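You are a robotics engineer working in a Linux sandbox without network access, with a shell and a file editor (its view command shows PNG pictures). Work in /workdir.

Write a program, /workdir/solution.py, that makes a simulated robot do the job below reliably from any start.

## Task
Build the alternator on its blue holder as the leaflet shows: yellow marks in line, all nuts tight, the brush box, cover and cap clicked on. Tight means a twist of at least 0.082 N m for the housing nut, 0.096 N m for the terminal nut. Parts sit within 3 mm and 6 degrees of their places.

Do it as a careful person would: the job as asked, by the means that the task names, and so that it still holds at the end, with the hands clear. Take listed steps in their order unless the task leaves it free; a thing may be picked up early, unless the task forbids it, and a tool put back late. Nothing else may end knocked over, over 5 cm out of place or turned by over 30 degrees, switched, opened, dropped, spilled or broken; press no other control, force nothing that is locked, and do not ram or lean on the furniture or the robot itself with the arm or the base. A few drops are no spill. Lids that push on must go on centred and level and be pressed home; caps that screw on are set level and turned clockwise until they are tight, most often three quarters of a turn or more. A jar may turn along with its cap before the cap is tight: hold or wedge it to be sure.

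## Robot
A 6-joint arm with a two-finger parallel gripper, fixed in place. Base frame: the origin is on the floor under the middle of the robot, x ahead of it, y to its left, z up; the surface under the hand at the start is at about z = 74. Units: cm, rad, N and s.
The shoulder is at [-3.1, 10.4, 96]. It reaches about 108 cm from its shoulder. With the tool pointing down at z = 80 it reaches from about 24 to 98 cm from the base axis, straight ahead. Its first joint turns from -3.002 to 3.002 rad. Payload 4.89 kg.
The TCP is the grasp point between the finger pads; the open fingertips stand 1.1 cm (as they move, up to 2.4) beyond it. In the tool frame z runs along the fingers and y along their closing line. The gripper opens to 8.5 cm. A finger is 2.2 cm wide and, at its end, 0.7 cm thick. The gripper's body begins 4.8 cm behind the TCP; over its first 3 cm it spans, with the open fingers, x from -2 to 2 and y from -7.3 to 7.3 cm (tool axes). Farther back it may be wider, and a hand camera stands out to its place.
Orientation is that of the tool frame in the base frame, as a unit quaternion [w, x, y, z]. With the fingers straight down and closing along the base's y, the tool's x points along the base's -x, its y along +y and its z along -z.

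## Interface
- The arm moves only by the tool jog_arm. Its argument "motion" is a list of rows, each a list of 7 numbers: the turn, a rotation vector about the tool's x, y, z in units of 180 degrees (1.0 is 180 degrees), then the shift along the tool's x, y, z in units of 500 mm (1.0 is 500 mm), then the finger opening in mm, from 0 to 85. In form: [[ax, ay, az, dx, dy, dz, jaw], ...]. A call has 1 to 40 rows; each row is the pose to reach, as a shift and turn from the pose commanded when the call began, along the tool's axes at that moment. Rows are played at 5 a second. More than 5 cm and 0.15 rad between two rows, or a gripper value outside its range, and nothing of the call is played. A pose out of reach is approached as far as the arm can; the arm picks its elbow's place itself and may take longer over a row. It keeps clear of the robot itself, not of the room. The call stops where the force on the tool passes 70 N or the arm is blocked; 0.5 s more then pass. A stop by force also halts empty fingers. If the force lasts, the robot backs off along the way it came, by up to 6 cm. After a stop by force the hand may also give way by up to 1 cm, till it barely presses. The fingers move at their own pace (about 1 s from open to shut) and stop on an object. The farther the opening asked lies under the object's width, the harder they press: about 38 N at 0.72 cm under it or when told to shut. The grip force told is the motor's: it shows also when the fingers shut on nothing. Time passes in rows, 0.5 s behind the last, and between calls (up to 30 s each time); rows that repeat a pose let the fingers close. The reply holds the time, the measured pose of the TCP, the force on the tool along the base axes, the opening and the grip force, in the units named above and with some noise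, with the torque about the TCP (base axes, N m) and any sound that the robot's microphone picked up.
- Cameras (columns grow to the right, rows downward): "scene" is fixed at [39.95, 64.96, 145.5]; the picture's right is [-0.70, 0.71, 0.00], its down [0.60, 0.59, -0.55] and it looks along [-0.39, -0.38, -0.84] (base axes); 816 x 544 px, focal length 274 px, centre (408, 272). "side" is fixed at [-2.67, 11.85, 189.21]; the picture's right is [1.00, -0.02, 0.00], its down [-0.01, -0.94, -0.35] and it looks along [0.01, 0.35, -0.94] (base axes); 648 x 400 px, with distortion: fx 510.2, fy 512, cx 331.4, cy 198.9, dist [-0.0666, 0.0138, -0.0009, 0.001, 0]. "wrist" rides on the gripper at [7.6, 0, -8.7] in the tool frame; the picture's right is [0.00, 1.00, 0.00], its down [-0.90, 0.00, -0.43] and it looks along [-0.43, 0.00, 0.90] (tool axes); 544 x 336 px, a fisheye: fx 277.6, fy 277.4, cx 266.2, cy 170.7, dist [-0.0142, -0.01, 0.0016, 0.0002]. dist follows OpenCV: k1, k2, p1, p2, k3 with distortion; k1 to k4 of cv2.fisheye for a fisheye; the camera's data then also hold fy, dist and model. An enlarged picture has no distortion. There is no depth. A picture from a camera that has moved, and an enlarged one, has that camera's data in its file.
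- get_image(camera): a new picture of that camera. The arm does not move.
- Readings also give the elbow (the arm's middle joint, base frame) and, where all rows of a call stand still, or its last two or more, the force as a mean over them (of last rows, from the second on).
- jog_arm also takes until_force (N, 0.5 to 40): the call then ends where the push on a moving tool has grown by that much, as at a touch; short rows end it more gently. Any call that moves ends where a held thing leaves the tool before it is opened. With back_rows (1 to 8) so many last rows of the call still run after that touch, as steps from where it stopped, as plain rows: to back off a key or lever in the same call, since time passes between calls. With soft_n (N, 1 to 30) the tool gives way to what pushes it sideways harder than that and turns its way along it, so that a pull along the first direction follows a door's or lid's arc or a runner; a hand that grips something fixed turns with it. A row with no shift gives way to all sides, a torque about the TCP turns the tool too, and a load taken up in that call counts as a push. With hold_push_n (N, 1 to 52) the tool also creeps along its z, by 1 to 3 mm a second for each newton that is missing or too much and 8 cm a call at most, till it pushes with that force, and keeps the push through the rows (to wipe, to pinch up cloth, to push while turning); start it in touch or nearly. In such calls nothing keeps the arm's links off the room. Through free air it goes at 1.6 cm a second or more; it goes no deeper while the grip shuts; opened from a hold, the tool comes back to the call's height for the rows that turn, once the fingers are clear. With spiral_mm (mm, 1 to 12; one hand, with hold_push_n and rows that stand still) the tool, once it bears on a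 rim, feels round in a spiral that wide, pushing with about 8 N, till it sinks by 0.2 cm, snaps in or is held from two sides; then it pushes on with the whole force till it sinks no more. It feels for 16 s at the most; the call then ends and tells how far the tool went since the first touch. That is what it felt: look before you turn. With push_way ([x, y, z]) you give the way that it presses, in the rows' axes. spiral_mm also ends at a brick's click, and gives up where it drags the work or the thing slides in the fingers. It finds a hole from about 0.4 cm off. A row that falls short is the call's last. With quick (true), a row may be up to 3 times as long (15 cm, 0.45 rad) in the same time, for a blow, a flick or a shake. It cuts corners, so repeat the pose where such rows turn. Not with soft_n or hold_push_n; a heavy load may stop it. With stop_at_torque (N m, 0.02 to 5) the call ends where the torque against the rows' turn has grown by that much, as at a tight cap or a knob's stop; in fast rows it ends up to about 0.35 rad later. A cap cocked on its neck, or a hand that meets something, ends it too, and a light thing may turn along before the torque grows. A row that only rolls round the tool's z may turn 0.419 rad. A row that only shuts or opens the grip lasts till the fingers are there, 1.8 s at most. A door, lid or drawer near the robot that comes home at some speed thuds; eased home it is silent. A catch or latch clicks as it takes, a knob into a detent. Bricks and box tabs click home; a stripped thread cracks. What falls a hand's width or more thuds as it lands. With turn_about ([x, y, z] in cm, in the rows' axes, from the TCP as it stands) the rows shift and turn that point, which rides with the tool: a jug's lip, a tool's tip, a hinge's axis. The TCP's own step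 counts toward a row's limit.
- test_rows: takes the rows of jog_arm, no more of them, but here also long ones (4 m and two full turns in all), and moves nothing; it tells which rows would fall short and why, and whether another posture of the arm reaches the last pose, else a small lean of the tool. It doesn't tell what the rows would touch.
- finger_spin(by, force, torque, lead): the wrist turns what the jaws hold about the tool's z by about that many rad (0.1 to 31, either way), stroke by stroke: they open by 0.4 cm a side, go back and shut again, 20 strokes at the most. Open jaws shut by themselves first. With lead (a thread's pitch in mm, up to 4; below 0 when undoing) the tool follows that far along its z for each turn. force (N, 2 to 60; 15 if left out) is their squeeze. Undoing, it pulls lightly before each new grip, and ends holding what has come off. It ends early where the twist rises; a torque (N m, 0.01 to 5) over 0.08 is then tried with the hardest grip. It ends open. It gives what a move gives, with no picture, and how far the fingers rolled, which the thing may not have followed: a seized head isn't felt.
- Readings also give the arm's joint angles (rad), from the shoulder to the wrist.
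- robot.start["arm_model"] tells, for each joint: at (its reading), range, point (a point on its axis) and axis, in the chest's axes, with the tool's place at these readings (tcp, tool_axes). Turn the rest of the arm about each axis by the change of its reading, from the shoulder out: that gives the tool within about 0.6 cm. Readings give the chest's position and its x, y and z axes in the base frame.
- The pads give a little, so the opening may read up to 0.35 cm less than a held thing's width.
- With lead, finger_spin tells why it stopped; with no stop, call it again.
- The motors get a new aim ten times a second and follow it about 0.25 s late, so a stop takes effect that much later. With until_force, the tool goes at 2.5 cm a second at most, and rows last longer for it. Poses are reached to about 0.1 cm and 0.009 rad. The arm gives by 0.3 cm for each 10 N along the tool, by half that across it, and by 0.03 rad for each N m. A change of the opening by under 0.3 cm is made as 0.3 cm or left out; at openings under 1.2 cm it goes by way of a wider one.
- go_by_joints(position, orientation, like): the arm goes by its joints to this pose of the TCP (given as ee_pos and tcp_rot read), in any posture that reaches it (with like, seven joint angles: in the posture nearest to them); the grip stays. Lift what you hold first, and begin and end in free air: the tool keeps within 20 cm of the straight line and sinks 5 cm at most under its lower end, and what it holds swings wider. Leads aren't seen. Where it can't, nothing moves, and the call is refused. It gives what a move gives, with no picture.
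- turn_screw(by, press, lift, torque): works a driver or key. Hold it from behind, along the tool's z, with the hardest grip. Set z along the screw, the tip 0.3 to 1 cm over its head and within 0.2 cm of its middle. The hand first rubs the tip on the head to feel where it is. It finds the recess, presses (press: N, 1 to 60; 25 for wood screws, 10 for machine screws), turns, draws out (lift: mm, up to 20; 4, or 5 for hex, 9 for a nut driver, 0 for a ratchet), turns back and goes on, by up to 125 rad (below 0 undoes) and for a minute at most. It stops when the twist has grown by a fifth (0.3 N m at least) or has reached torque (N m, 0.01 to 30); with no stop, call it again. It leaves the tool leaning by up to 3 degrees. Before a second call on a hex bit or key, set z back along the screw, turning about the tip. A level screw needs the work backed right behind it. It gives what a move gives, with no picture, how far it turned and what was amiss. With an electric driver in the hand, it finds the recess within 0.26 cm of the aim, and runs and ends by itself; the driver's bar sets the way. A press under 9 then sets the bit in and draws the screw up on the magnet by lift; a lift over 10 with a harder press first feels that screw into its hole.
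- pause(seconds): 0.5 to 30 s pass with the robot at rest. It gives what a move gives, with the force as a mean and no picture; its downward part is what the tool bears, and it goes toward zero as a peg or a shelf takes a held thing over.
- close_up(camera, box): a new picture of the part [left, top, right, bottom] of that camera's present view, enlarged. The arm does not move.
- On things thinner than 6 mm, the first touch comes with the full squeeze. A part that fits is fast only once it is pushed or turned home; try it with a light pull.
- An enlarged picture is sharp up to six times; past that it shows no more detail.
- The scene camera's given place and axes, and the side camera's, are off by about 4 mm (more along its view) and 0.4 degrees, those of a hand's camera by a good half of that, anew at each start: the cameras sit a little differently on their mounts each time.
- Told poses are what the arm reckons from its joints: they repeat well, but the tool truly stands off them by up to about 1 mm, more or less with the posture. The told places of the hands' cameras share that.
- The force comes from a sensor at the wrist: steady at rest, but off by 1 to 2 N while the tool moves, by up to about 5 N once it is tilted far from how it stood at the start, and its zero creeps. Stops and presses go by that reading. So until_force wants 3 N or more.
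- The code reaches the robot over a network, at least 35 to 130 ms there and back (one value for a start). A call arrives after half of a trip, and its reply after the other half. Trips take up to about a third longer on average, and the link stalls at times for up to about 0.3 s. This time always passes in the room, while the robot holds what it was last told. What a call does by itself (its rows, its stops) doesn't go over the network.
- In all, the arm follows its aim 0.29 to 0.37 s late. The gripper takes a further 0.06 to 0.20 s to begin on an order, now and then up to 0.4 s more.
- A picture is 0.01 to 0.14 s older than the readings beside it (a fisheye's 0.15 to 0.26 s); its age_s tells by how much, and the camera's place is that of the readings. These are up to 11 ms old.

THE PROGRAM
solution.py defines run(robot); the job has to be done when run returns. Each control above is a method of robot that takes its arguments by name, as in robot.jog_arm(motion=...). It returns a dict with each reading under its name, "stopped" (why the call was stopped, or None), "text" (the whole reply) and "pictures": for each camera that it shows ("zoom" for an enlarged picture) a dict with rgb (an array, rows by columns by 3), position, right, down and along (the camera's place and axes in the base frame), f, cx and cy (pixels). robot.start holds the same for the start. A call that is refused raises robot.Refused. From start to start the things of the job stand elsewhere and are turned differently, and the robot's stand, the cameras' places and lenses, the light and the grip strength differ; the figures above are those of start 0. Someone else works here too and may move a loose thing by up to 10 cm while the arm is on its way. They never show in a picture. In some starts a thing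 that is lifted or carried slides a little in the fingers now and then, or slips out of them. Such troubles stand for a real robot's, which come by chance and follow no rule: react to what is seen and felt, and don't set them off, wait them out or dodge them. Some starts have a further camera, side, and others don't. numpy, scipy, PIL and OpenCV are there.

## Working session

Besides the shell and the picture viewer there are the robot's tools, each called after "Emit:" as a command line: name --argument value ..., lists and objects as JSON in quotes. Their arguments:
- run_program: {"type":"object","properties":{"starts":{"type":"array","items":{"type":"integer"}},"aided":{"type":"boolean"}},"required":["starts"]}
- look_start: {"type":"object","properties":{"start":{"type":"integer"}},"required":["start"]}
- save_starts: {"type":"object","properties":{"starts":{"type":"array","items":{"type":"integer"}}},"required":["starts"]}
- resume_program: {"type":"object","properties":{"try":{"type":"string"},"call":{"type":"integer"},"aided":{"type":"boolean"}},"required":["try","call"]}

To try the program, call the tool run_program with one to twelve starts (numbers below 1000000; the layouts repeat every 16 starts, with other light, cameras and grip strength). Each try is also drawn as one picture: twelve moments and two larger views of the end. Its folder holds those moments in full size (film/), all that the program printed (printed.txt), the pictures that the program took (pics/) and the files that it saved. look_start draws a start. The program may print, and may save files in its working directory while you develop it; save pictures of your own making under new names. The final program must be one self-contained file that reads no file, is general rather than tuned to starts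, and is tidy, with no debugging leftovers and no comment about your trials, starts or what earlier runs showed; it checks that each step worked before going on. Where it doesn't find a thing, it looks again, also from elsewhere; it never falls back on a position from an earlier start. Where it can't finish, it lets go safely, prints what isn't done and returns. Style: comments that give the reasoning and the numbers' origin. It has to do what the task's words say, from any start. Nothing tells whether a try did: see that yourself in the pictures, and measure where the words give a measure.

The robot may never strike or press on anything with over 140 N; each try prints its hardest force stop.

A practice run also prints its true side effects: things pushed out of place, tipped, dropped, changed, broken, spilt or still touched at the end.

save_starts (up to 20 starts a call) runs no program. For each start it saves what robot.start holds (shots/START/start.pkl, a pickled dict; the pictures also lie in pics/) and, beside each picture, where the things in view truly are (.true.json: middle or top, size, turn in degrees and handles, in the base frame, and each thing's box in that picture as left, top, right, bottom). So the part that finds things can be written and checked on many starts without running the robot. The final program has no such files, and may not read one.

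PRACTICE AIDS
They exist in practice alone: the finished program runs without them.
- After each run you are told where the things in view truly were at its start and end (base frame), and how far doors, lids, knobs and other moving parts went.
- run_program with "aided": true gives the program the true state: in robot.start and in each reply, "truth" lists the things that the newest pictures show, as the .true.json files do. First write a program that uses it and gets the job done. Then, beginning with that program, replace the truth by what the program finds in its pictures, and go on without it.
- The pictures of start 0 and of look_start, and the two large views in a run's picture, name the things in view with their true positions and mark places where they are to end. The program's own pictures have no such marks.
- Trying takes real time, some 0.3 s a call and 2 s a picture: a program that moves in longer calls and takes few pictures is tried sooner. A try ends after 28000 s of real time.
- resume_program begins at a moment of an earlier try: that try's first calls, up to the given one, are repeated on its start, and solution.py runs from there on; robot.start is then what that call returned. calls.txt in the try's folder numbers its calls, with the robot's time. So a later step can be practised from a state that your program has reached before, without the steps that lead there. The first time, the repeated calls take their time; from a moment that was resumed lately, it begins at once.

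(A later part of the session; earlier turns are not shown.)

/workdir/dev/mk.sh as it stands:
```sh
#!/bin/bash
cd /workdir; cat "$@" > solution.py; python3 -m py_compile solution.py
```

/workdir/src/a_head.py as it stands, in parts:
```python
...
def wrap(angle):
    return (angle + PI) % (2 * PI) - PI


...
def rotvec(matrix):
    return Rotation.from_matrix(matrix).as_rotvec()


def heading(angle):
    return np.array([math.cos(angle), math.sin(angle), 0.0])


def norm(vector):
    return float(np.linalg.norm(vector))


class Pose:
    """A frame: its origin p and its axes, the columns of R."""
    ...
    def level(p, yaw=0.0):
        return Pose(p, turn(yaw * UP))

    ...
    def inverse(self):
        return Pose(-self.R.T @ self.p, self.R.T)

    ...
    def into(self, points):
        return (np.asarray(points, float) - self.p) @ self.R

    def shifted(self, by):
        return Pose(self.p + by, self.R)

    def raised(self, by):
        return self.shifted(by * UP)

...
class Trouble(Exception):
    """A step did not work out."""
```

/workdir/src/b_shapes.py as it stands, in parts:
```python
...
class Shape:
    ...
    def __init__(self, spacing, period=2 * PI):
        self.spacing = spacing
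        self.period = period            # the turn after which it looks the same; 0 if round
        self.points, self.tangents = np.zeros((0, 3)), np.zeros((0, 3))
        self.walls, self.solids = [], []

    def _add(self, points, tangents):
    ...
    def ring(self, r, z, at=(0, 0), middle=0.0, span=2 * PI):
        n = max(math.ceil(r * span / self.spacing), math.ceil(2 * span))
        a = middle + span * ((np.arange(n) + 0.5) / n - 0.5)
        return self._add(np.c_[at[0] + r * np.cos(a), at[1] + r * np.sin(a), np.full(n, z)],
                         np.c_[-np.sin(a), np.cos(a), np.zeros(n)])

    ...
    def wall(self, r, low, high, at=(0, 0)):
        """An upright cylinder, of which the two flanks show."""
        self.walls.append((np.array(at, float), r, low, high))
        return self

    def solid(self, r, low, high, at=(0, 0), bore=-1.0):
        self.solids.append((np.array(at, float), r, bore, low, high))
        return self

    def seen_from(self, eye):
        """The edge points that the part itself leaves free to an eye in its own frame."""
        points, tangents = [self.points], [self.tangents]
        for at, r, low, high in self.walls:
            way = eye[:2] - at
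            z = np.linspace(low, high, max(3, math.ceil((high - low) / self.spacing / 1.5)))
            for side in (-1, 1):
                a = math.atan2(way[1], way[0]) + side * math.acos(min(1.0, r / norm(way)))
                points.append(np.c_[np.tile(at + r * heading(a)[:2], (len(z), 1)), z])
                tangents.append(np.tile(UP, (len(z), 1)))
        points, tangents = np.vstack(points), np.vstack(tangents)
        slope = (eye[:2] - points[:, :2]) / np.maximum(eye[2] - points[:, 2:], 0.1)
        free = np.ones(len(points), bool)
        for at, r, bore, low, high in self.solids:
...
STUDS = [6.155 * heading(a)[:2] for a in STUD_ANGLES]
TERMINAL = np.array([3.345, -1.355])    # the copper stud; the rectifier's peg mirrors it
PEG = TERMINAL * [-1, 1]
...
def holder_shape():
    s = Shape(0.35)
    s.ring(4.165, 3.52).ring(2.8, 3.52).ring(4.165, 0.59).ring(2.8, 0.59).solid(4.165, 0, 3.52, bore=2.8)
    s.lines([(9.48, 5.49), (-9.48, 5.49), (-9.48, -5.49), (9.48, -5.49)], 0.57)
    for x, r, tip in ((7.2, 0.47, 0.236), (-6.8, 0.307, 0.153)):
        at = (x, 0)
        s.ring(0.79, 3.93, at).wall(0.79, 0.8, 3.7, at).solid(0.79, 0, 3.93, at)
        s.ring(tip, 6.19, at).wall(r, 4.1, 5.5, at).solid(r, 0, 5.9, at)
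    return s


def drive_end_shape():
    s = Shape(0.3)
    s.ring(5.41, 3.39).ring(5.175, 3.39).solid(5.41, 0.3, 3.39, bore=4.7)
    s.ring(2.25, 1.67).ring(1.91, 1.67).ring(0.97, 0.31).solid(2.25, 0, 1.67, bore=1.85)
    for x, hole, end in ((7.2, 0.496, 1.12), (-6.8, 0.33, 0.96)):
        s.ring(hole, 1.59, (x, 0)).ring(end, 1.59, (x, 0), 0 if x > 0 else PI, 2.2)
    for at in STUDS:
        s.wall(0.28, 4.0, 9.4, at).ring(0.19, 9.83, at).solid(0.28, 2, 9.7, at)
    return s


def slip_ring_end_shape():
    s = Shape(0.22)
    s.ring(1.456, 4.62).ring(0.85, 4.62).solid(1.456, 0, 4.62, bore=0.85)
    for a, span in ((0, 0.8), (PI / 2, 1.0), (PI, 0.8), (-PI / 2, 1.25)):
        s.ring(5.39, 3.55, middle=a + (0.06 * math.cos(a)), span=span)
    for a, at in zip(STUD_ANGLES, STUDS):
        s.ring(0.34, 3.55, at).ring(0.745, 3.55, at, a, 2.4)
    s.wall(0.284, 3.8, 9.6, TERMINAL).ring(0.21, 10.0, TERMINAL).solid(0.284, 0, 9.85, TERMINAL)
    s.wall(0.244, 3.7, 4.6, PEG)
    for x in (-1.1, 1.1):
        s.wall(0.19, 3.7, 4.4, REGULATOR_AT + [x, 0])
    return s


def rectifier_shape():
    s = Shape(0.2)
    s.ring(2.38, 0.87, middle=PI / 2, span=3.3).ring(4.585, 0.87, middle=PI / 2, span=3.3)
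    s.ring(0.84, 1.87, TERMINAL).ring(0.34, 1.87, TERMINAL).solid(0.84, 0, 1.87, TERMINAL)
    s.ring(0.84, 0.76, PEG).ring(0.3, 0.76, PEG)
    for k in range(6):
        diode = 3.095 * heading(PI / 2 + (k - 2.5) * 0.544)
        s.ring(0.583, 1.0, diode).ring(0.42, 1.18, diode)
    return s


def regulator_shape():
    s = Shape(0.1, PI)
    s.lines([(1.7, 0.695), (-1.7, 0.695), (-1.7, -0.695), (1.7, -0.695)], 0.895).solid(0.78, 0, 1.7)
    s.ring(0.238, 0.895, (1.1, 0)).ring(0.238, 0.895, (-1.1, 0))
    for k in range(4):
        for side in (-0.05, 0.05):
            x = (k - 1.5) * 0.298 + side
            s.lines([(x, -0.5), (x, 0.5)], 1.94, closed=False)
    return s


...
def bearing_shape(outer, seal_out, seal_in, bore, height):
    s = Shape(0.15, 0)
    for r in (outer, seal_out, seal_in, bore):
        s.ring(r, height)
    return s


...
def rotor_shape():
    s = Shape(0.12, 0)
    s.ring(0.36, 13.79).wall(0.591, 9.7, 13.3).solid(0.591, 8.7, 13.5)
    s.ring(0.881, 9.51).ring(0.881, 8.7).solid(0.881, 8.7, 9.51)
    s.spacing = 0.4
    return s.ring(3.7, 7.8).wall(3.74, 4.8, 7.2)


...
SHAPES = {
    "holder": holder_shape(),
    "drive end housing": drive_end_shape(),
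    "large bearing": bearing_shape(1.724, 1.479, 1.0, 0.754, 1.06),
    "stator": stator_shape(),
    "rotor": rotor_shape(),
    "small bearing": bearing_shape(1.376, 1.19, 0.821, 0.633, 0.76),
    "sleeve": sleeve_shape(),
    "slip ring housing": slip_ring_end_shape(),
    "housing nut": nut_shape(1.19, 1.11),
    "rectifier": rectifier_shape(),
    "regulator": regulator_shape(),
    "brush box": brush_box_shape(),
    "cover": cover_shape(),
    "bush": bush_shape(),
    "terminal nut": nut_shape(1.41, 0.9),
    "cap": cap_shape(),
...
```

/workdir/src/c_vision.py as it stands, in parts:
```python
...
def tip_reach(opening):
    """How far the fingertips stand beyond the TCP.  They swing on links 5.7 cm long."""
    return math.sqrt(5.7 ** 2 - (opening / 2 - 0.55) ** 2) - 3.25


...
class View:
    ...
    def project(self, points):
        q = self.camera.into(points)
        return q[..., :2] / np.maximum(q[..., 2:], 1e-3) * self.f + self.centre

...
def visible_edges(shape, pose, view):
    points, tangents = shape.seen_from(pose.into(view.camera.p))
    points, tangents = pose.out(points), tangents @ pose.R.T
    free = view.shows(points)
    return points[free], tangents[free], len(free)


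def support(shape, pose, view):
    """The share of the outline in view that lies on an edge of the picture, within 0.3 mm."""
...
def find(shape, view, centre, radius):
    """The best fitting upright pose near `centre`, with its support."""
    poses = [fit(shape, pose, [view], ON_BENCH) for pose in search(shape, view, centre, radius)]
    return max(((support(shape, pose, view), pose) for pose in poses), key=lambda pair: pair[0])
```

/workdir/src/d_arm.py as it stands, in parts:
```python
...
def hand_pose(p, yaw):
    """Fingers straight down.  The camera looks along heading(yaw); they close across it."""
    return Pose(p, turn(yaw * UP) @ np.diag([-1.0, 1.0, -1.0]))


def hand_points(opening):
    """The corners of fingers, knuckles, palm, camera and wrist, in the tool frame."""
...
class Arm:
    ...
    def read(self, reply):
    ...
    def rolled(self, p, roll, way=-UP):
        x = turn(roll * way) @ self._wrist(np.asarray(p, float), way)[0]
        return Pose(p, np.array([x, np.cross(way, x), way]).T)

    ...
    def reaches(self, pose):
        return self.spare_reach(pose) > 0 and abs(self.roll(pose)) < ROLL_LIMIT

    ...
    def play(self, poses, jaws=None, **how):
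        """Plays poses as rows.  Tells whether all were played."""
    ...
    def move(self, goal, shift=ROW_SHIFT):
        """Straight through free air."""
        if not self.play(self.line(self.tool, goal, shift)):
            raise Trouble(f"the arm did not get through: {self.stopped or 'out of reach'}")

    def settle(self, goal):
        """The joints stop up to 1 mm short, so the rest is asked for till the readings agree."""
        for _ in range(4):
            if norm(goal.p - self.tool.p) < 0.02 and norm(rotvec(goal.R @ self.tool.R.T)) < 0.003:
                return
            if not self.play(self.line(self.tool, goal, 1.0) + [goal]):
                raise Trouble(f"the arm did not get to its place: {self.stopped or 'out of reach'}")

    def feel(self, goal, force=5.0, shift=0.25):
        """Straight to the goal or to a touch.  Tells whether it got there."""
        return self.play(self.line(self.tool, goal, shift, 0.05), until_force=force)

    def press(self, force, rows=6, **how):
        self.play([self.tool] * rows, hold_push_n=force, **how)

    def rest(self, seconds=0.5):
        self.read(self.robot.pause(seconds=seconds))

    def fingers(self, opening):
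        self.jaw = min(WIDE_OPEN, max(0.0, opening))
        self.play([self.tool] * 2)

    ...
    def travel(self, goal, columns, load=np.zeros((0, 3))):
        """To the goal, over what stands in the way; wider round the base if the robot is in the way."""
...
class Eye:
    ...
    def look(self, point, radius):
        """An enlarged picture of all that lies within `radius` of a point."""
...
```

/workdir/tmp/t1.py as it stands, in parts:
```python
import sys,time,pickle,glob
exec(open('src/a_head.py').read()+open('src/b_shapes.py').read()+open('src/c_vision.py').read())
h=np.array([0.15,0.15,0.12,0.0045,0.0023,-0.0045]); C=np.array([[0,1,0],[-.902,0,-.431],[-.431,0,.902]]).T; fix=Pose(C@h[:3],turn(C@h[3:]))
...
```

```bash
cd /workdir && python3 - <<'EOF'
p='src/b_shapes.py'; s=open(p).read()
s=s.replace('''        self.walls, self.solids = [], []
''','''        self.walls, self.solids, self.bulk = [], [], []
''')
s=s.replace('''        self.solids.append((np.array(at, float), r, bore, low, high))
        return self
''','''        self.solids.append((np.array(at, float), r, bore, low, high))
        return self.column(r, high, at)

    def column(self, r, top, at=(0, 0)):
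        """Room that the hand has to keep out of."""
        self.bulk.append((at[0], at[1], r, top))
        return self

    def columns(self, pose):
        bulk = np.array(self.bulk)
        tops = pose.out(bulk[:, [0, 1, 3]])
        return np.c_[tops[:, :2], bulk[:, 2], tops[:, 2]]

    def underside(self):
        return np.array([[x, y, 0] + r * heading(k * PI / 4) for x, y, r, _ in self.bulk for k in range(8)])
''')
s=s.replace('''        s.ring(tip, 6.19, at).wall(r, 4.1, 5.5, at).solid(r, 0, 5.9, at)
''','''        s.ring(tip, 6.19, at).wall(r, 4.1, 5.5, at).solid(r, 0, 5.9, at).column(r, 6.2, at)
    for x in np.linspace(-8.7, 8.7, 16):
        for y in np.linspace(-4.7, 4.7, 9):
            if abs(x) > 8 or abs(y) > 4:
                s.column(0.9, 1.0 if abs(x) > 7 and abs(y) > 3 else 0.6, (x, y))    # bolts in the corners
''')
s=s.replace('''0 if x > 0 else PI, 2.2)
''','''0 if x > 0 else PI, 2.2)
        s.column(end, 1.6, (x, 0)).column(1.7, 1.6, (0.8 * x, 0))
''')
s=s.replace(".solid(0.28, 2, 9.7, at)",".solid(0.28, 2, 9.7, at).column(0.8, 3.4, at)")
s=s.replace("s.ring(0.34, 3.55, at).ring(0.745, 3.55, at, a, 2.4)","s.ring(0.34, 3.55, at).ring(0.745, 3.55, at, a, 2.4).column(0.8, 3.55, at)")
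s=s.replace("s.ring(1.456, 4.62).ring(0.85, 4.62).solid(1.456, 0, 4.62, bore=0.85)","s.ring(1.456, 4.62).ring(0.85, 4.62).solid(1.456, 0, 4.62, bore=0.85).column(5.41, 3.55)")
s=s.replace("s.ring(0.84, 0.76, PEG).ring(0.3, 0.76, PEG)\n","""s.ring(0.84, 0.76, PEG).ring(0.3, 0.76, PEG).column(0.84, 0.8, PEG)
    for a in np.linspace(-0.1, PI + 0.1, 11):
        s.column(1.2, 1.2, 3.5 * heading(a))
""")
s=s.replace("s.ring(0.238, 0.895, (1.1, 0)).ring(0.238, 0.895, (-1.1, 0))\n","""for x in (-1.1, 1.1):
        s.ring(0.238, 0.895, (x, 0)).column(0.9, 0.9, (x, 0))
""")
s=s.replace("""        s.ring(r, height)
    return s
""","""        s.ring(r, height)
    return s.column(outer, height)
""")
s=s.replace("return s.ring(3.7, 7.8).wall(3.74, 4.8, 7.2)","return s.ring(3.7, 7.8).wall(3.74, 4.8, 7.2).column(3.8, 8.7)")
open(p,'w').write(s)
EOF
cat > src/e_hand.py <<'EOF'
# ------------------------------------------------------------------------------------------
# Handling: taking a part, carrying it and bringing it to its seat
# ------------------------------------------------------------------------------------------

class Grip:
    """Where the fingers take a part: its width there, their tips' height, and the hand's yaws."""

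    def __init__(self, width, tips, yaws=None, at=(0, 0), spare=1.2):
        self.width, self.tips, self.yaws, self.at, self.spare = width, tips, yaws, at, spare

    def hands(self, shape):
        """The hand's possible poses in the part's frame."""
        z = self.tips + tip_reach(self.width)
        if not shape.period:
            return [Pose.level((0, 0, 0), a) @ hand_pose((*self.at, z), 0) for a in np.arange(24) * PI / 12]
        return [hand_pose((*self.at, z), a) for a in self.yaws]


def every(step, first=0.0):
    return first + np.arange(round(2 * PI / step)) * step


TERMINAL_WAY = math.atan2(TERMINAL[1], TERMINAL[0])

GRIPS = {
    "drive end housing": Grip(4.5, 0.75, every(PI / 2), spare=1.0),     # the seat, between the studs
    "large bearing": Grip(3.5, 0.45),
    "stator": Grip(1.25, 1.9, at=(0, 4.36), spare=1.4),                 # too wide to span: its wall
    "rotor": Grip(1.2, 9.9, spare=2.0),
    "small bearing": Grip(2.8, 0.2),
    "sleeve": Grip(3.3, 0.2),
    "slip ring housing": Grip(2.9, 3.7, every(PI, TERMINAL_WAY)),       # the boss, clear of the stud
    "housing nut": Grip(1.19, 0.25, every(PI / 3, PI / 2), spare=1.0),
    "regulator": Grip(1.39, 0.25, every(PI)),
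    "rectifier": Grip(1.68, 1.2, every(PI / 6), at=TERMINAL),
    "brush box": Grip(3.7, 0.6, every(PI), at=(0, -0.71)),
    "cover": Grip(3.37, 3.55, every(PI, TERMINAL_WAY)),
    "bush": Grip(2.08, 1.65),
    "terminal nut": Grip(1.41, 0.2, every(PI / 3, PI / 2), spare=1.0),
    "cap": Grip(1.49, 0.4),
}


class Part:
    def __init__(self, name, pose):
        self.name, self.pose = name, pose
        self.shape, self.grip = SHAPES[name], GRIPS.get(name)
        self.built = False

    @property
    def middle(self):
        """The middle of its outline, in its own frame."""
        return (self.shape.points.min(0) + self.shape.points.max(0)) / 2

    @property
    def size(self):
        return float(np.linalg.norm(self.shape.points - self.middle, axis=1).max())

    @property
    def height(self):
        return max(top for *_, top in self.shape.bulk)


class Worker:
    """Arm and eye, with what they know of the bench."""

    def __init__(self, robot):
        self.robot = robot
        self.arm = Arm(robot)
        self.eye = Eye(robot, self.arm)
        self.bench = 74.0
        self.holder = None
        self.parts = []
        self.others = np.zeros((0, 4))      # columns for all that is no part of this job
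        self.held = self.in_hand = None     # the part in the fingers, and its pose in the tool frame

    def columns(self, but=None):
        return np.vstack([self.others] + [part.shape.columns(part.pose) for part in self.parts
                                          if part is not but and part is not self.held])

    def go(self, goal):
        load = self.in_hand.out(self.held.shape.underside()) if self.held else np.zeros((0, 3))
        self.arm.travel(goal, self.columns(), load)

    def look_at(self, part, pose=None, margin=0.6):
        pose = pose or part.pose
        return self.eye.look(pose.out(part.middle), part.size + margin)

    def calibrate(self):
        """Finds the holder's exact pose, and how the camera really sits on the hand."""
        arm, holder = self.arm, self.holder
        views = []
        # Opposite rolls tell the camera's offset, two heights its aim, two distances its roll.
        for roll, height, back in ((2.35, 12, 0), (0.8, 24, -4), (-0.8, 12, 4), (-2.35, 24, 2)):
            hand = arm.rolled(holder.pose.p + height * UP, roll)
            self.go(hand.shifted(hand.R[:, 0] * (back - 4)))
            arm.rest()
            views.append(self.eye.look(holder.pose.p + 3 * UP, 9.0))
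            if len(views) == 1:
                _, holder.pose = find(holder.shape, views[0], holder.pose.p, 1.5)
        # Pictures do not tell the camera's height over the fingertips; a touch on the ring does.
        arm.jaw = 0.0
        yaw = holder.pose.yaw + PI / 2 * round(wrap(Pose(R=arm.tool.R * [-1, 1, -1]).yaw - holder.pose.yaw) / (PI / 2))
        spot = hand_pose(holder.pose.out([0, -3.48, 3.52 + tip_reach(0)]), yaw)
        self.go(spot.raised(1.5))
        if arm.feel(spot.raised(-1.0), 4.0, 0.15):
            raise Trouble("the holder's ring was not felt")
        holder.pose.p[2] += arm.tool.p[2] - spot.p[2]
        self.bench = holder.pose.p[2]
        arm.move(spot.raised(4.0))
        for windows in ((0.5, 0.3, 0.2, 0.12), (0.1, 0.07, 0.05, 0.04)):
            holder.pose, self.eye.fix = fit(holder.shape, holder.pose, views, (1, 1, 0.01, 0.003, 0.003, 0.1),
                                            windows, fix=self.eye.fix)
        return views

    def room(self, part, hand):
        """How far the open hand stays from everything else."""
        grip = part.grip
        points = np.vstack([hand_points(grip.width + grip.spare), hand_points(grip.width)])
        return gap(hand.out(points), self.columns(but=part))

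    def choose_hand(self, part, fits=lambda in_part: True):
        """Of the grips with room enough, the one nearest to the hand's present roll."""
        options = []
        for in_part in filter(fits, part.grip.hands(part.shape)):
            hand = part.pose @ in_part
            if self.arm.reaches(hand):
                cost = abs(self.arm.roll(hand) - self.arm.roll(self.arm.tool))
                options.append((min(self.room(part, hand), 1.5) - 0.1 * cost, hand))
        if not options:
            raise Trouble(f"the {part.name} is out of reach")
        return max(options, key=lambda option: option[0])[1]

    def take(self, part, fits=lambda in_part: True):
        arm, grip = self.arm, part.grip
        arm.jaw = WIDE_OPEN
        for _ in range(3):
            hand = self.choose_hand(part, fits)
            # Seen from nearly straight above, an error in height does not shift the part.
            middle = part.pose.out(part.middle)
            over = Pose(middle * [1, 1, 0] + (self.bench + part.height + 3.5 + 1.2 * part.size) * UP, hand.R)
            self.go(over.shifted(-hand.R[:, 0] * (6.5 - 0.5 * part.size)))
            arm.rest()
            view = self.look_at(part, margin=1.5)
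            was = part.pose
            score, part.pose = find(part.shape, view, was.p * [1, 1, 0] + self.bench * UP, 1.5)
            note("look", part, part.pose, view, score)
            if score < 0.5:
                raise Trouble(f"the {part.name} is not there")
            if not part.shape.period:
                part.pose = Pose(part.pose.p, was.R)
            hand = self.choose_hand(part, fits)
            if abs(arm.roll(hand) - arm.roll(arm.tool)) < 0.6:
                break
        arm.jaw = grip.width + grip.spare
        clear = part.height - grip.tips + 1.0 if part.name in ("rotor", "drive end housing", "stator") else 2.2
        self.go(hand.raised(clear))
        arm.settle(hand.raised(clear))
        if not arm.feel(hand, 6.0, 0.4):
            raise Trouble(f"the fingers touched something at the {part.name}")
        arm.settle(hand)
        arm.fingers(grip.width - HARD_GRIP)
        say("gripped", part.name, arm.opening, arm.force, arm.tool.p - hand.p)
        if abs(arm.opening + 0.1 - grip.width) > 0.35:
            raise Trouble(f"the fingers did not get the {part.name}")
        view = self.look_at(part)
        pose = fit(part.shape, part.pose, [view], (0.04, 0.2, 0.04, 0.005, 0.005, 0.05), axes=arm.tool.R)
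        note("grip", part, pose, view, support(part.shape, pose, view), arm.tool.inverse() @ part.pose, arm.tool.inverse() @ pose)
        self.held, self.in_hand = part, arm.tool.inverse() @ pose
        arm.move(arm.tool.raised(2.0), 0.7)

    def check_hand(self):
        """Measures the held part again."""
        part, arm = self.held, self.arm
        pose = arm.tool @ self.in_hand
        view = self.look_at(part, pose)
        pose = fit(part.shape, pose, [view], (0.05, 0.03, 0.1, 0.02, 0.03, 0.02), axes=arm.tool.R)
        note("hand", part, pose, view, support(part.shape, pose, view), self.in_hand, arm.tool.inverse() @ pose)
        self.in_hand = arm.tool.inverse() @ pose

    def hand_for(self, seat):
        return seat @ self.in_hand.inverse()

    def bring(self, seats, above):
        """Carries the held part to the handiest of the like seats, and stops `above` it."""
        arm = self.arm
        seats = [seat for seat in seats if arm.reaches(self.hand_for(seat))]
        seat = min(seats, key=lambda seat: abs(arm.roll(self.hand_for(seat)) - arm.roll(arm.tool)))
        self.go(self.hand_for(seat).raised(above + 1.0))
        arm.rest()
        self.check_hand()
        arm.settle(self.hand_for(seat).raised(above))
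        return seat

    def depth(self, seat):
        """How far the held part still stands over its seat."""
        return (self.arm.tool @ self.in_hand).p[2] - seat.p[2]

    def let_go(self, spare=None):
        part = self.held
        part.pose = self.arm.tool @ self.in_hand
        self.held = None
        self.arm.fingers(part.grip.width + (spare or part.grip.spare))


EOF
cat > dev/dbg.py <<'EOF'
import pickle, base64, zlib, time
np.set_printoptions(suppress=True, precision=3, linewidth=160)
CALLS = [0]
T = [0.0]
def say(*a):
    print(f"[{CALLS[0]} {T[0]:.0f}s]", *[round(x, 3) if isinstance(x, float) else x for x in a])
def note(tag, part, pose, view, score, a=None, b=None):
    extra = ""
    if a is not None:
        extra = f"d={b.p - a.p} r={rotvec(b.R @ a.R.T)}"
    say(tag, part.name, pose.p, round(pose.yaw, 3), f"tilt {pose.tilt:.3f} sup {score:.2f}", extra)
    im = view.rgb.copy()
    pts, _, _ = visible_edges(part.shape, pose, view)
    for u in view.project(pts):
        cv2.circle(im, (int(round(u[0] * 8)), int(round(u[1] * 8))), 8, (0, 255, 0), -1, cv2.LINE_AA, 3)
    name = f"v{CALLS[0]:04d}_{tag}_{part.name.replace(' ', '')}"
    cv2.imwrite(name + ".jpg", im[::-1, ::-1, ::-1])
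    dump(name, view, pose=(pose.p, pose.R), part=part.name)
def dump(name, view, **kw):
    pickle.dump(dict(jpg=cv2.imencode(".png", view.rgb)[1], f=view.f, centre=view.centre, told=(view.told.p, view.told.R), camera=(view.camera.p, view.camera.R),
                     tool=view.tool and (view.tool.p, view.tool.R), opening=view.opening, **kw), open(name + ".pk", "wb"))
def snap(w, tag, point, radius):
    v = w.eye.look(point, radius); cv2.imwrite(f"v{CALLS[0]:04d}_{tag}.jpg", v.rgb[::-1, ::-1, ::-1]); dump(f"v{CALLS[0]:04d}_{tag}", v); return v
class Spy:
    def __init__(self, robot):
        self._r, self.start, self.Refused = robot, robot.start, robot.Refused
    def __getattr__(self, name):
        f = getattr(self._r, name)
        def call(**kw):
            r = f(**kw); CALLS[0] += 1; T[0] = r.get("time", T[0]); self.last = r
            for line in r["text"].split("\n"):
                if "sound" in line.lower() or "hear" in line.lower(): say("SOUND", line)
            return r
        return call
def flat(o):
    if isinstance(o, Pose): return ("Pose", o.p.tolist(), o.R.tolist())
    if isinstance(o, np.ndarray): return ("arr", o.tolist(), o.shape)
    if isinstance(o, dict): return {k: flat(v) for k, v in o.items()}
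    if isinstance(o, list): return [flat(v) for v in o]
    if isinstance(o, np.floating): return float(o)
    return o
def unflat(o):
    if isinstance(o, tuple) and o and o[0] == "Pose": return Pose(o[1], o[2])
    if isinstance(o, tuple) and o and o[0] == "arr": return np.array(o[1]).reshape(o[2])
    if isinstance(o, dict): return {k: unflat(v) for k, v in o.items()}
    if isinstance(o, list): return [unflat(v) for v in o]
    return o
def checkpoint(w, tag):
    w.arm.rest()
    skip = ("robot", "arm", "eye", "parts", "holder", "held", "shape", "grip")
    own = lambda o: flat({k: v for k, v in vars(o).items() if k not in skip})
    state = dict(w=own(w), arm=own(w.arm), eye=own(w.eye), parts=[own(p) for p in w.parts], calls=CALLS[0],
                 holder=w.parts.index(w.holder), held=w.parts.index(w.held) if w.held else None)
    open(f"state_{tag}.txt", "w").write(repr(state)); say("CHECKPOINT", tag)
def restore(cls, robot, state):
    state = unflat(state)
    w = cls.__new__(cls); w.__dict__.update(state["w"]); w.robot = robot
    w.arm = Arm.__new__(Arm); w.arm.__dict__.update(state["arm"]); w.arm.robot = robot
    w.eye = Eye.__new__(Eye); w.eye.__dict__.update(state["eye"]); w.eye.robot = robot; w.eye.arm = w.arm
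    w.parts = []
    for d in state["parts"]:
        p = Part(d["name"], d["pose"]); p.__dict__.update(d); w.parts.append(p)
    w.holder = w.parts[state["holder"]]; w.held = None if state["held"] is None else w.parts[state["held"]]
    CALLS[0] = state["calls"]; w.arm.read(robot.start)
    return w
def true_of(robot, name):
    t = robot.get_image(camera="wrist").get("truth")
    t = t["things"] if isinstance(t, dict) else t
    return [(x["centre"], x.get("turn")) for x in t or [] if name in x["name"]]


EOF
cat > dev/x1.py <<'EOF'
START0 = {"holder": [(2.4, 56.9, 0.02)], "drive end housing": [(1.5, 38.3, 1.17)], "large bearing": [(8.3, 68.2, 0)], "stator": [(-17.7, 52.5, 0)], "rotor": [(-31, 52.9, 0)],
 "small bearing": [(33.75, 35.95, 0)], "sleeve": [(-11.9, 36.3, 0)], "slip ring housing": [(-37.2, 73.3, -2.395)], "rectifier": [(27.4, 56, -2.59)], "regulator": [(15.6, 44.2, .845)],
 "brush box": [(38.35, 61, -2.5)], "cover": [(32.4, 83.1, 2.98)], "bush": [(12.7, 58.7, 0)], "terminal nut": [(19.75, 53.94, .41)], "cap": [(28, 40.6, 0)],
 "housing nut": [(17, 33.1, 0), (15.8, 50.9, 0), (35.4, 74.1, 0), (25.9, 47.25, 0)]}
def setup0(robot):
    w = Worker(robot)
    w.parts = [Part(n, Pose.level((x, y, 74), a)) for n, l in START0.items() for x, y, a in l]
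    w.holder = w.parts[0]
    cols = [(2.5 + x, 56.75 + 17 + 1.5 + k * 2, 1.5, 74 + (k * 2 + 3) * 1.73) for x in np.arange(-21, 22, 2) for k in range(7)]
    cols += [(-14.5, 65.7, 5.7, 79.2)]
    w.others = np.array(cols)
    return w
def P(w, name): return next(p for p in w.parts if p.name == name and not p.built)
def seat_at(w, z, at=(0, 0)): return w.holder.pose @ Pose((at[0], at[1], z))
def rounds(seat, n=24): return [seat @ Pose.level((0, 0, 0), k * 2 * PI / n) for k in range(n)]
def st(w, tag, seat=None):
    a = w.arm
    say(tag, "depth %.3f" % w.depth(seat) if seat and w.held else "", "tips %.3f" % (a.tool.p[2] - tip_reach(a.opening) - w.bench), "F", a.force, "T", a.torque, "w", a.opening, (a.stopped or "")[:60])
def verify(w, part, seat, slack=(0.1, 0.1, 0.3, 0.02, 0.02, 0.03)):
    a = w.arm; a.jaw = WIDE_OPEN; views = []
    hand = hand_pose(seat.p + (part.height + 5 + 1.2 * part.size) * UP, Pose(R=a.tool.R * [-1, 1, -1]).yaw)
    for back in (-5, 3):
        w.go(hand.shifted(hand.R[:, 0] * back)); a.rest(); views.append(w.look_at(part, seat, 1.0))
    pose = fit(part.shape, seat, views, slack, (0.4, 0.2, 0.12, 0.07, 0.05, 0.04))
    for v in views: CALLS[0] += 0; note("ver%d" % views.index(v), part, pose, v, support(part.shape, pose, v))
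    say("  in holder frame", w.holder.pose.into(pose.p))
    part.pose, part.built = pose, True
EOF
cat > dev/r1.py <<'EOF'
def run(robot):
    robot = Spy(robot); w = setup0(robot); a = w.arm
    views = w.calibrate()
    say("fix", w.eye.fix.p, rotvec(w.eye.fix.R), w.holder.pose.p, w.holder.pose.yaw, w.holder.pose.tilt)
    for i, v in enumerate(views): note("cal%d" % i, w.holder, w.holder.pose, v, support(w.holder.shape, w.holder.pose, v))
    checkpoint(w, "cal")
    p = P(w, "drive end housing"); w.take(p)
    a.rest(); st(w, "lifted")
    seat = w.bring([seat_at(w, 3.52)], 3.0); st(w, "over", seat)
    a.feel(w.hand_for(seat).raised(-0.6), 6); st(w, "down", seat)
    a.press(15); st(w, "pressed", seat); print(a.text)
    a.press(2); st(w, "eased", seat)
    w.let_go(); st(w, "open")
    verify(w, p, seat)
    checkpoint(w, "de")
    p = P(w, "large bearing"); w.take(p)
    seat = w.bring(rounds(seat_at(w, 3.52 + 0.4)), 2.0); st(w, "over", seat)
    a.feel(w.hand_for(seat), 6); st(w, "down", seat)
    a.press(10); st(w, "pressed", seat)
    w.let_go(); st(w, "open")
    snap(w, "lb", seat.p, 3)
    a.move(a.tool.raised(1.0)); a.fingers(1.2)
    a.feel(a.tool.raised(-3), 5); st(w, "touch")
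    a.press(25); st(w, "pressed"); 
    a.move(a.tool.raised(3.0))
    verify(w, p, seat)
    checkpoint(w, "lb")
EOF
cat > dev/b.sh <<'EOF'
#!/bin/bash
# dev/b.sh tail.py [state file]
cd /workdir; S=tmp/state.py; if [ -n "$2" ]; then (echo -n "STATE = "; cat $2; echo) > $S; else echo "STATE = None" > $S; fi
dev/mk.sh src/[a-y]_*.py dev/dbg.py dev/x1.py $S $1
EOF
chmod +x dev/b.sh; dev/b.sh dev/r1.py
cat > dev/js.py <<'EOF'
import sys,glob,cv2,numpy as np,os
# dev/js.py run cols size pattern... : contact sheet of the v*.jpg files of a run
run=sorted(glob.glob(f'/workdir/runs/{int(sys.argv[1]):03d}_*'))[0]; cols,size=int(sys.argv[2]),int(sys.argv[3])
fs=sorted({f for p in (sys.argv[4:] or ['']) for f in glob.glob(f'{run}/v*{p}*.jpg')})
ims=[]
for f in fs:
    im=cv2.imread(f); im=cv2.resize(im,(size,size*im.shape[0]//im.shape[1]),interpolation=cv2.INTER_AREA); im=np.pad(im,((0,max(0,size-im.shape[0])),(0,0),(0,0)))[:size]
    cv2.putText(im,os.path.basename(f)[1:-4],(3,14),0,0.45,(0,255,255),1); ims.append(im)
while len(ims)%cols: ims.append(np.zeros_like(ims[0]))
cv2.imwrite('/workdir/tmp/s.png',np.vstack([np.hstack(ims[i:i+cols]) for i in range(0,len(ims),cols)])); print(len(fs))
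EOF
```

```text
(no output)
```

Emit:
run_program --starts '[0]' --aided true

```text
start 0: the program crashed; ended at 57 s after 35 calls; force stops 0; side effects: none; picture: runs/010_start0/film.png
truly, at the start (base frame, cm): drive end housing middle [1.6, 38.5, 78.9], turned 67.0 degrees; large bearing middle [8.3, 68.2, 74.5], turned 77.0 degrees; wound stator middle [-17.7, 52.4, 76.2], turned 0.0 degrees; small rotor middle [-31.0, 52.9, 80.9], turned -44.0 degrees; small bearing middle [33.8, 35.9, 74.4], turned 52.0 degrees; bearing sleeve middle [-11.9, 36.3, 74.5], turned 49.0 degrees; slip ring housing middle [-37.2, 73.3, 79.0], turned -137.0 degrees; small rectifier middle [28.1, 54.9, 75.0], turned -149.0 degrees; blue regulator middle [15.6, 44.1, 75.0], turned 48.0 degrees; terminal bush middle [12.7, 58.7, 75.2], turned -32.0 degrees; housing nut middle [17.0, 33.1, 74.5], turned 56.0 degrees; housing nut middle [15.8, 50.9, 74.5], turned 43.0 degrees; housing nut middle [35.4, 74.1, 74.5], turned -45.0 degrees; housing nut middle [25.9, 47.2, 74.5], turned -178.0 degrees; brush box middle [37.9, 61.5, 75.0], turned -144.0 degrees; end cover middle [32.4, 83.1, 76.3], turned 171.0 degrees
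truly, at the end (base frame, cm): drive end housing middle [1.7, 38.5, 78.9], turned 67.0 degrees; large bearing middle [8.3, 68.2, 74.5], turned 77.0 degrees; wound stator middle [-17.7, 52.4, 76.2], turned 0.0 degrees; small rotor middle [-31.0, 52.9, 80.9], turned -44.0 degrees; small bearing middle [33.8, 35.9, 74.4], turned 52.0 degrees; bearing sleeve middle [-11.9, 36.3, 74.5], turned 49.0 degrees; slip ring housing middle [-37.2, 73.3, 79.0], turned -137.0 degrees; small rectifier middle [28.1, 54.9, 75.0], turned -149.0 degrees; blue regulator middle [15.6, 44.1, 75.0], turned 48.0 degrees; terminal bush middle [12.7, 58.7, 75.2], turned -32.0 degrees; housing nut middle [17.0, 33.1, 74.5], turned 56.0 degrees; housing nut middle [15.8, 50.9, 74.5], turned 43.0 degrees; housing nut middle [35.4, 74.1, 74.5], turned -45.0 degrees; housing nut middle [25.9, 47.2, 74.5], turned -178.0 degrees; brush box middle [37.9, 61.5, 75.0], turned -144.0 degrees; end cover middle [32.4, 83.1, 76.3], turned 171.0 degrees
[16 31s] fix [-0.122  0.121  0.032] [-0.001  0.002 -0.007] [ 2.504 56.759 74.067] 0.003 0.003
[16 31s] cal0 holder [ 2.504 56.759 74.067] 0.003 tilt 0.003 sup 0.92 
[16 31s] cal1 holder [ 2.504 56.759 74.067] 0.003 tilt 0.003 sup 0.93 
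[16 31s] cal2 holder [ 2.504 56.759 74.067] 0.003 tilt 0.003 sup 0.90 
[16 31s] cal3 holder [ 2.504 56.759 74.067] 0.003 tilt 0.003 sup 0.86 
[17 32s] CHECKPOINT cal
[21 36s] look drive end housing [ 1.515 38.306 74.061] 1.172 tilt 0.000 sup 0.90 
[33 56s] gripped drive end housing 4.47 [-0.11 -0.39  0.83] [ 0.015 -0.026 -0.052]
[34 56s] grip drive end housing [ 1.507 38.326 74.098] 1.171 tilt 0.002 sup 0.90 d=[-0.015 -0.016 -0.037] r=[ 0.001 -0.002  0.001]
Traceback (most recent call last):
  File "solution.py", line 1035, in run
    p = P(w, "drive end housing"); w.take(p)
                                   ~~~~~~^^^
  File "solution.py", line 894, in take
    arm.move(arm.tool.raised(2.0), 0.7)
    ~~~~~~~~^^^^^^^^^^^^^^^^^^^^^^^^^^^
  File "solution.py", line 631, in move
    raise Trouble(f"the arm did not get through: {self.stopped or 'out of reach'}")
<run_path>.Trouble: the arm did not get through: stopped in row 3: the held thing left the tool; the commanded pose is now the measured one
```

```bash
cd /workdir && cat runs/010_start0/calls.txt | tr '\n' ';'; python3 dev/js.py 10 3 500; ls runs/010_start0/film
```

```text
1 0.1 s test_rows;2 4.6 s jog_arm;3 5.7 s pause;4 5.8 s close_up;5 10.6 s jog_arm;6 11.7 s pause;7 11.7 s close_up;8 16.1 s jog_arm;9 17.1 s pause;10 17.2 s close_up;11 21.6 s jog_arm;12 22.6 s pause;13 22.7 s close_up;14 26.8 s jog_arm;15 30.0 s jog_arm;16 30.9 s jog_arm;17 32.1 s pause;18 32.2 s test_rows;19 34.9 s jog_arm;20 36.0 s pause;21 36.1 s close_up;22 36.8 s test_rows;23 39.0 s jog_arm;24 40.1 s jog_arm;25 41.2 s jog_arm;26 42.3 s jog_arm;27 43.4 s jog_arm;28 49.0 s jog_arm;29 50.1 s jog_arm;30 51.2 s jog_arm;31 52.2 s jog_arm;32 53.3 s jog_arm;33 55.6 s jog_arm;34 55.7 s close_up;35 57.1 s jog_arm;6
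00_0s.png
01_6s.png
02_12s.png
03_17s.png
04_23s.png
05_30s.png
06_30s.png
07_36s.png
08_41s.png
09_49s.png
10_56s.png
11_57s.png
```

View /workdir/tmp/s.png

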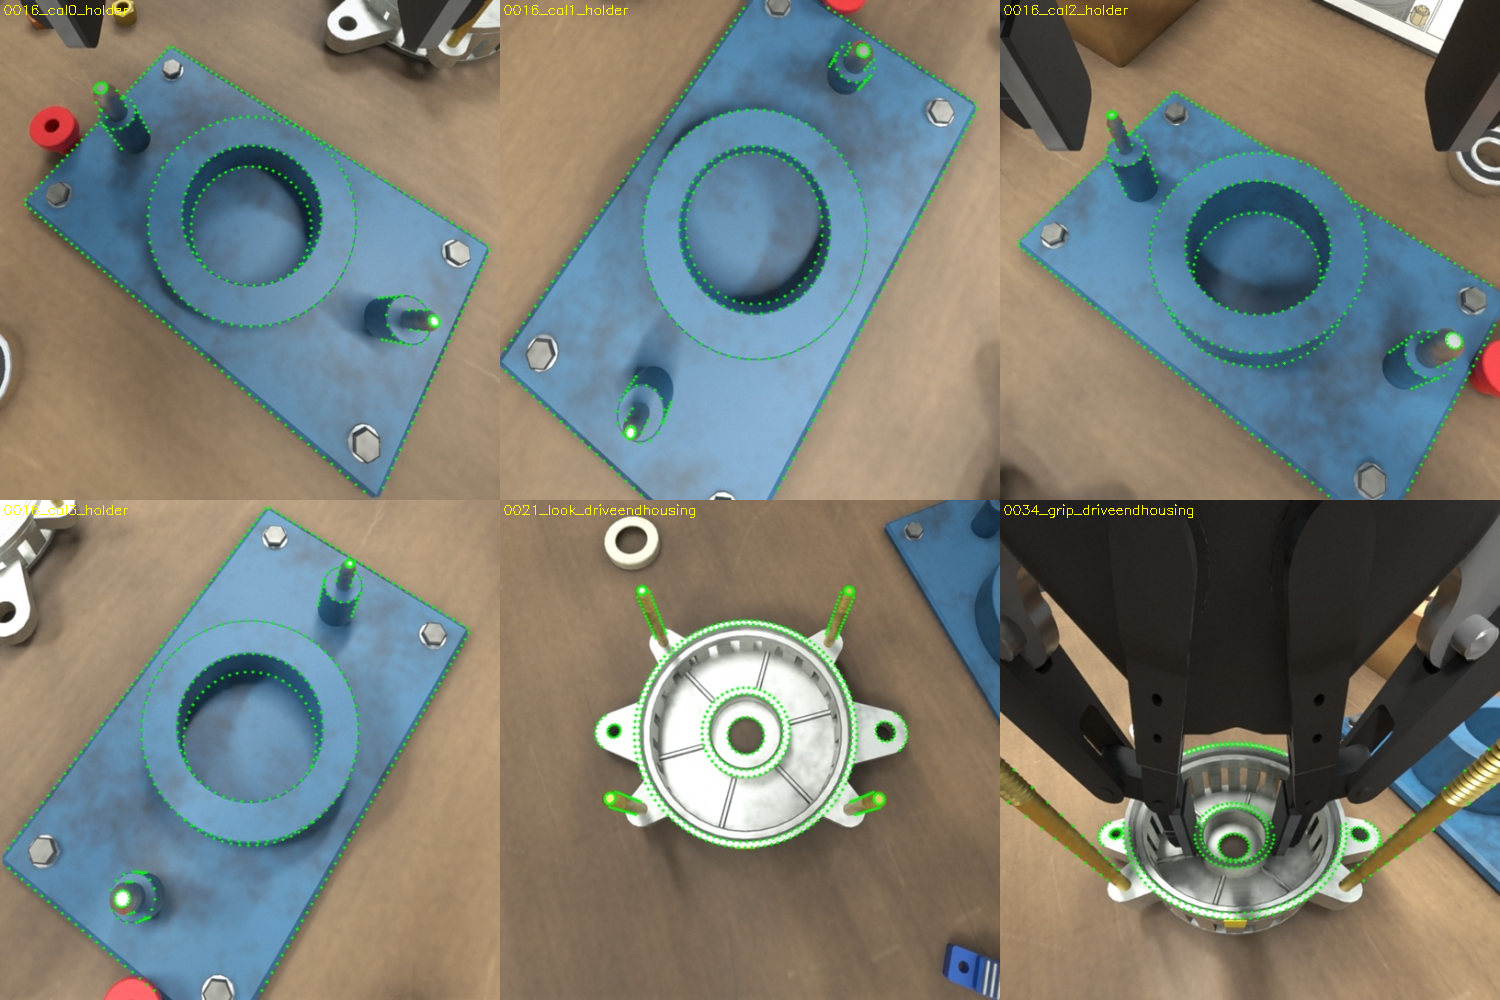

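View /workdir/runs/010_start0/film.png

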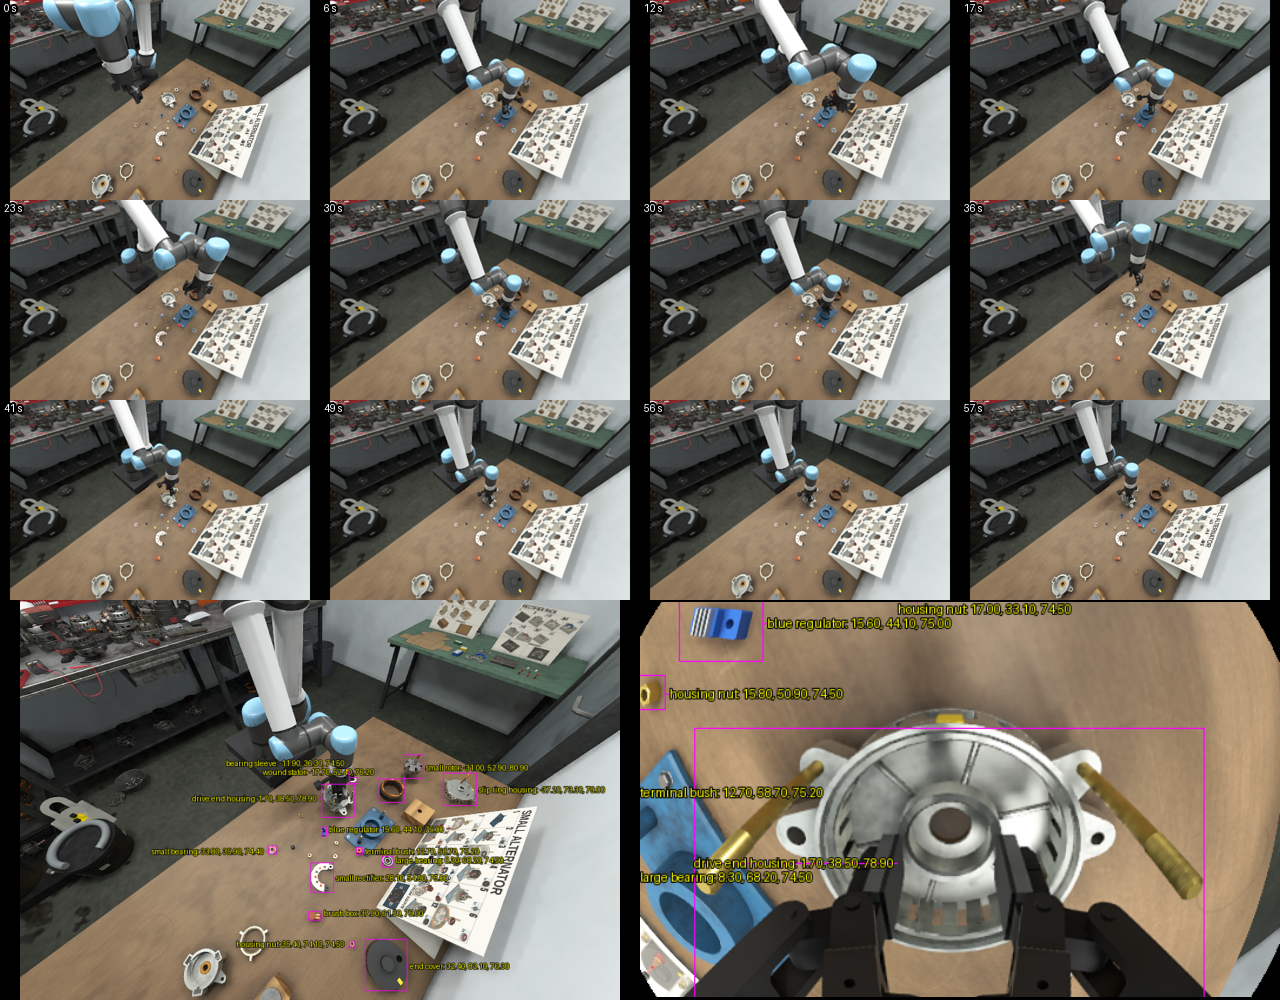

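```bash
cd /workdir && cat > dev/r1.py <<'EOF'
def run(robot):
    robot = Spy(robot); w = restore(Worker, robot, STATE); a = w.arm
    p = P(w, "drive end housing"); p.pose = Pose.level([1.515, 38.306, 74.061], 1.172)
    hand = w.choose_hand(p); a.jaw = 5.5
    def res(tag, g): say(tag, g.p - a.tool.p, rotvec(g.R @ a.tool.R.T), robot.last["joint angles"])
    w.go(hand.raised(10)); res("go", hand.raised(10))
    a.rest(); res("rest", hand.raised(10))
    for i in range(4):
        a.play([hand.raised(10)] * 2); res("corr", hand.raised(10))
    a.rest(); res("rest", hand.raised(10))
    a.feel(hand, 6, 0.4); res("feel", hand); a.rest(); res("rest", hand)
    for i in range(3):
        a.play([hand] * 1); res("corr", hand); a.rest(); res("rest", hand)
    a.fingers(3.7); st(w, "grip"); print(robot.last["finger_force"])
    for i in range(10):
        a.play([a.tool.raised(0.2)] * 3); st(w, "up"); print(robot.last["finger_force"], robot.last["text"][:0])
        if a.stopped: break
    snap(w, "up", a.tool.p, 4)
    print(true_of(robot, "drive end"))
EOF
dev/b.sh dev/r1.py runs/010_start0/state_cal.txt
```

```text
(no output)
```

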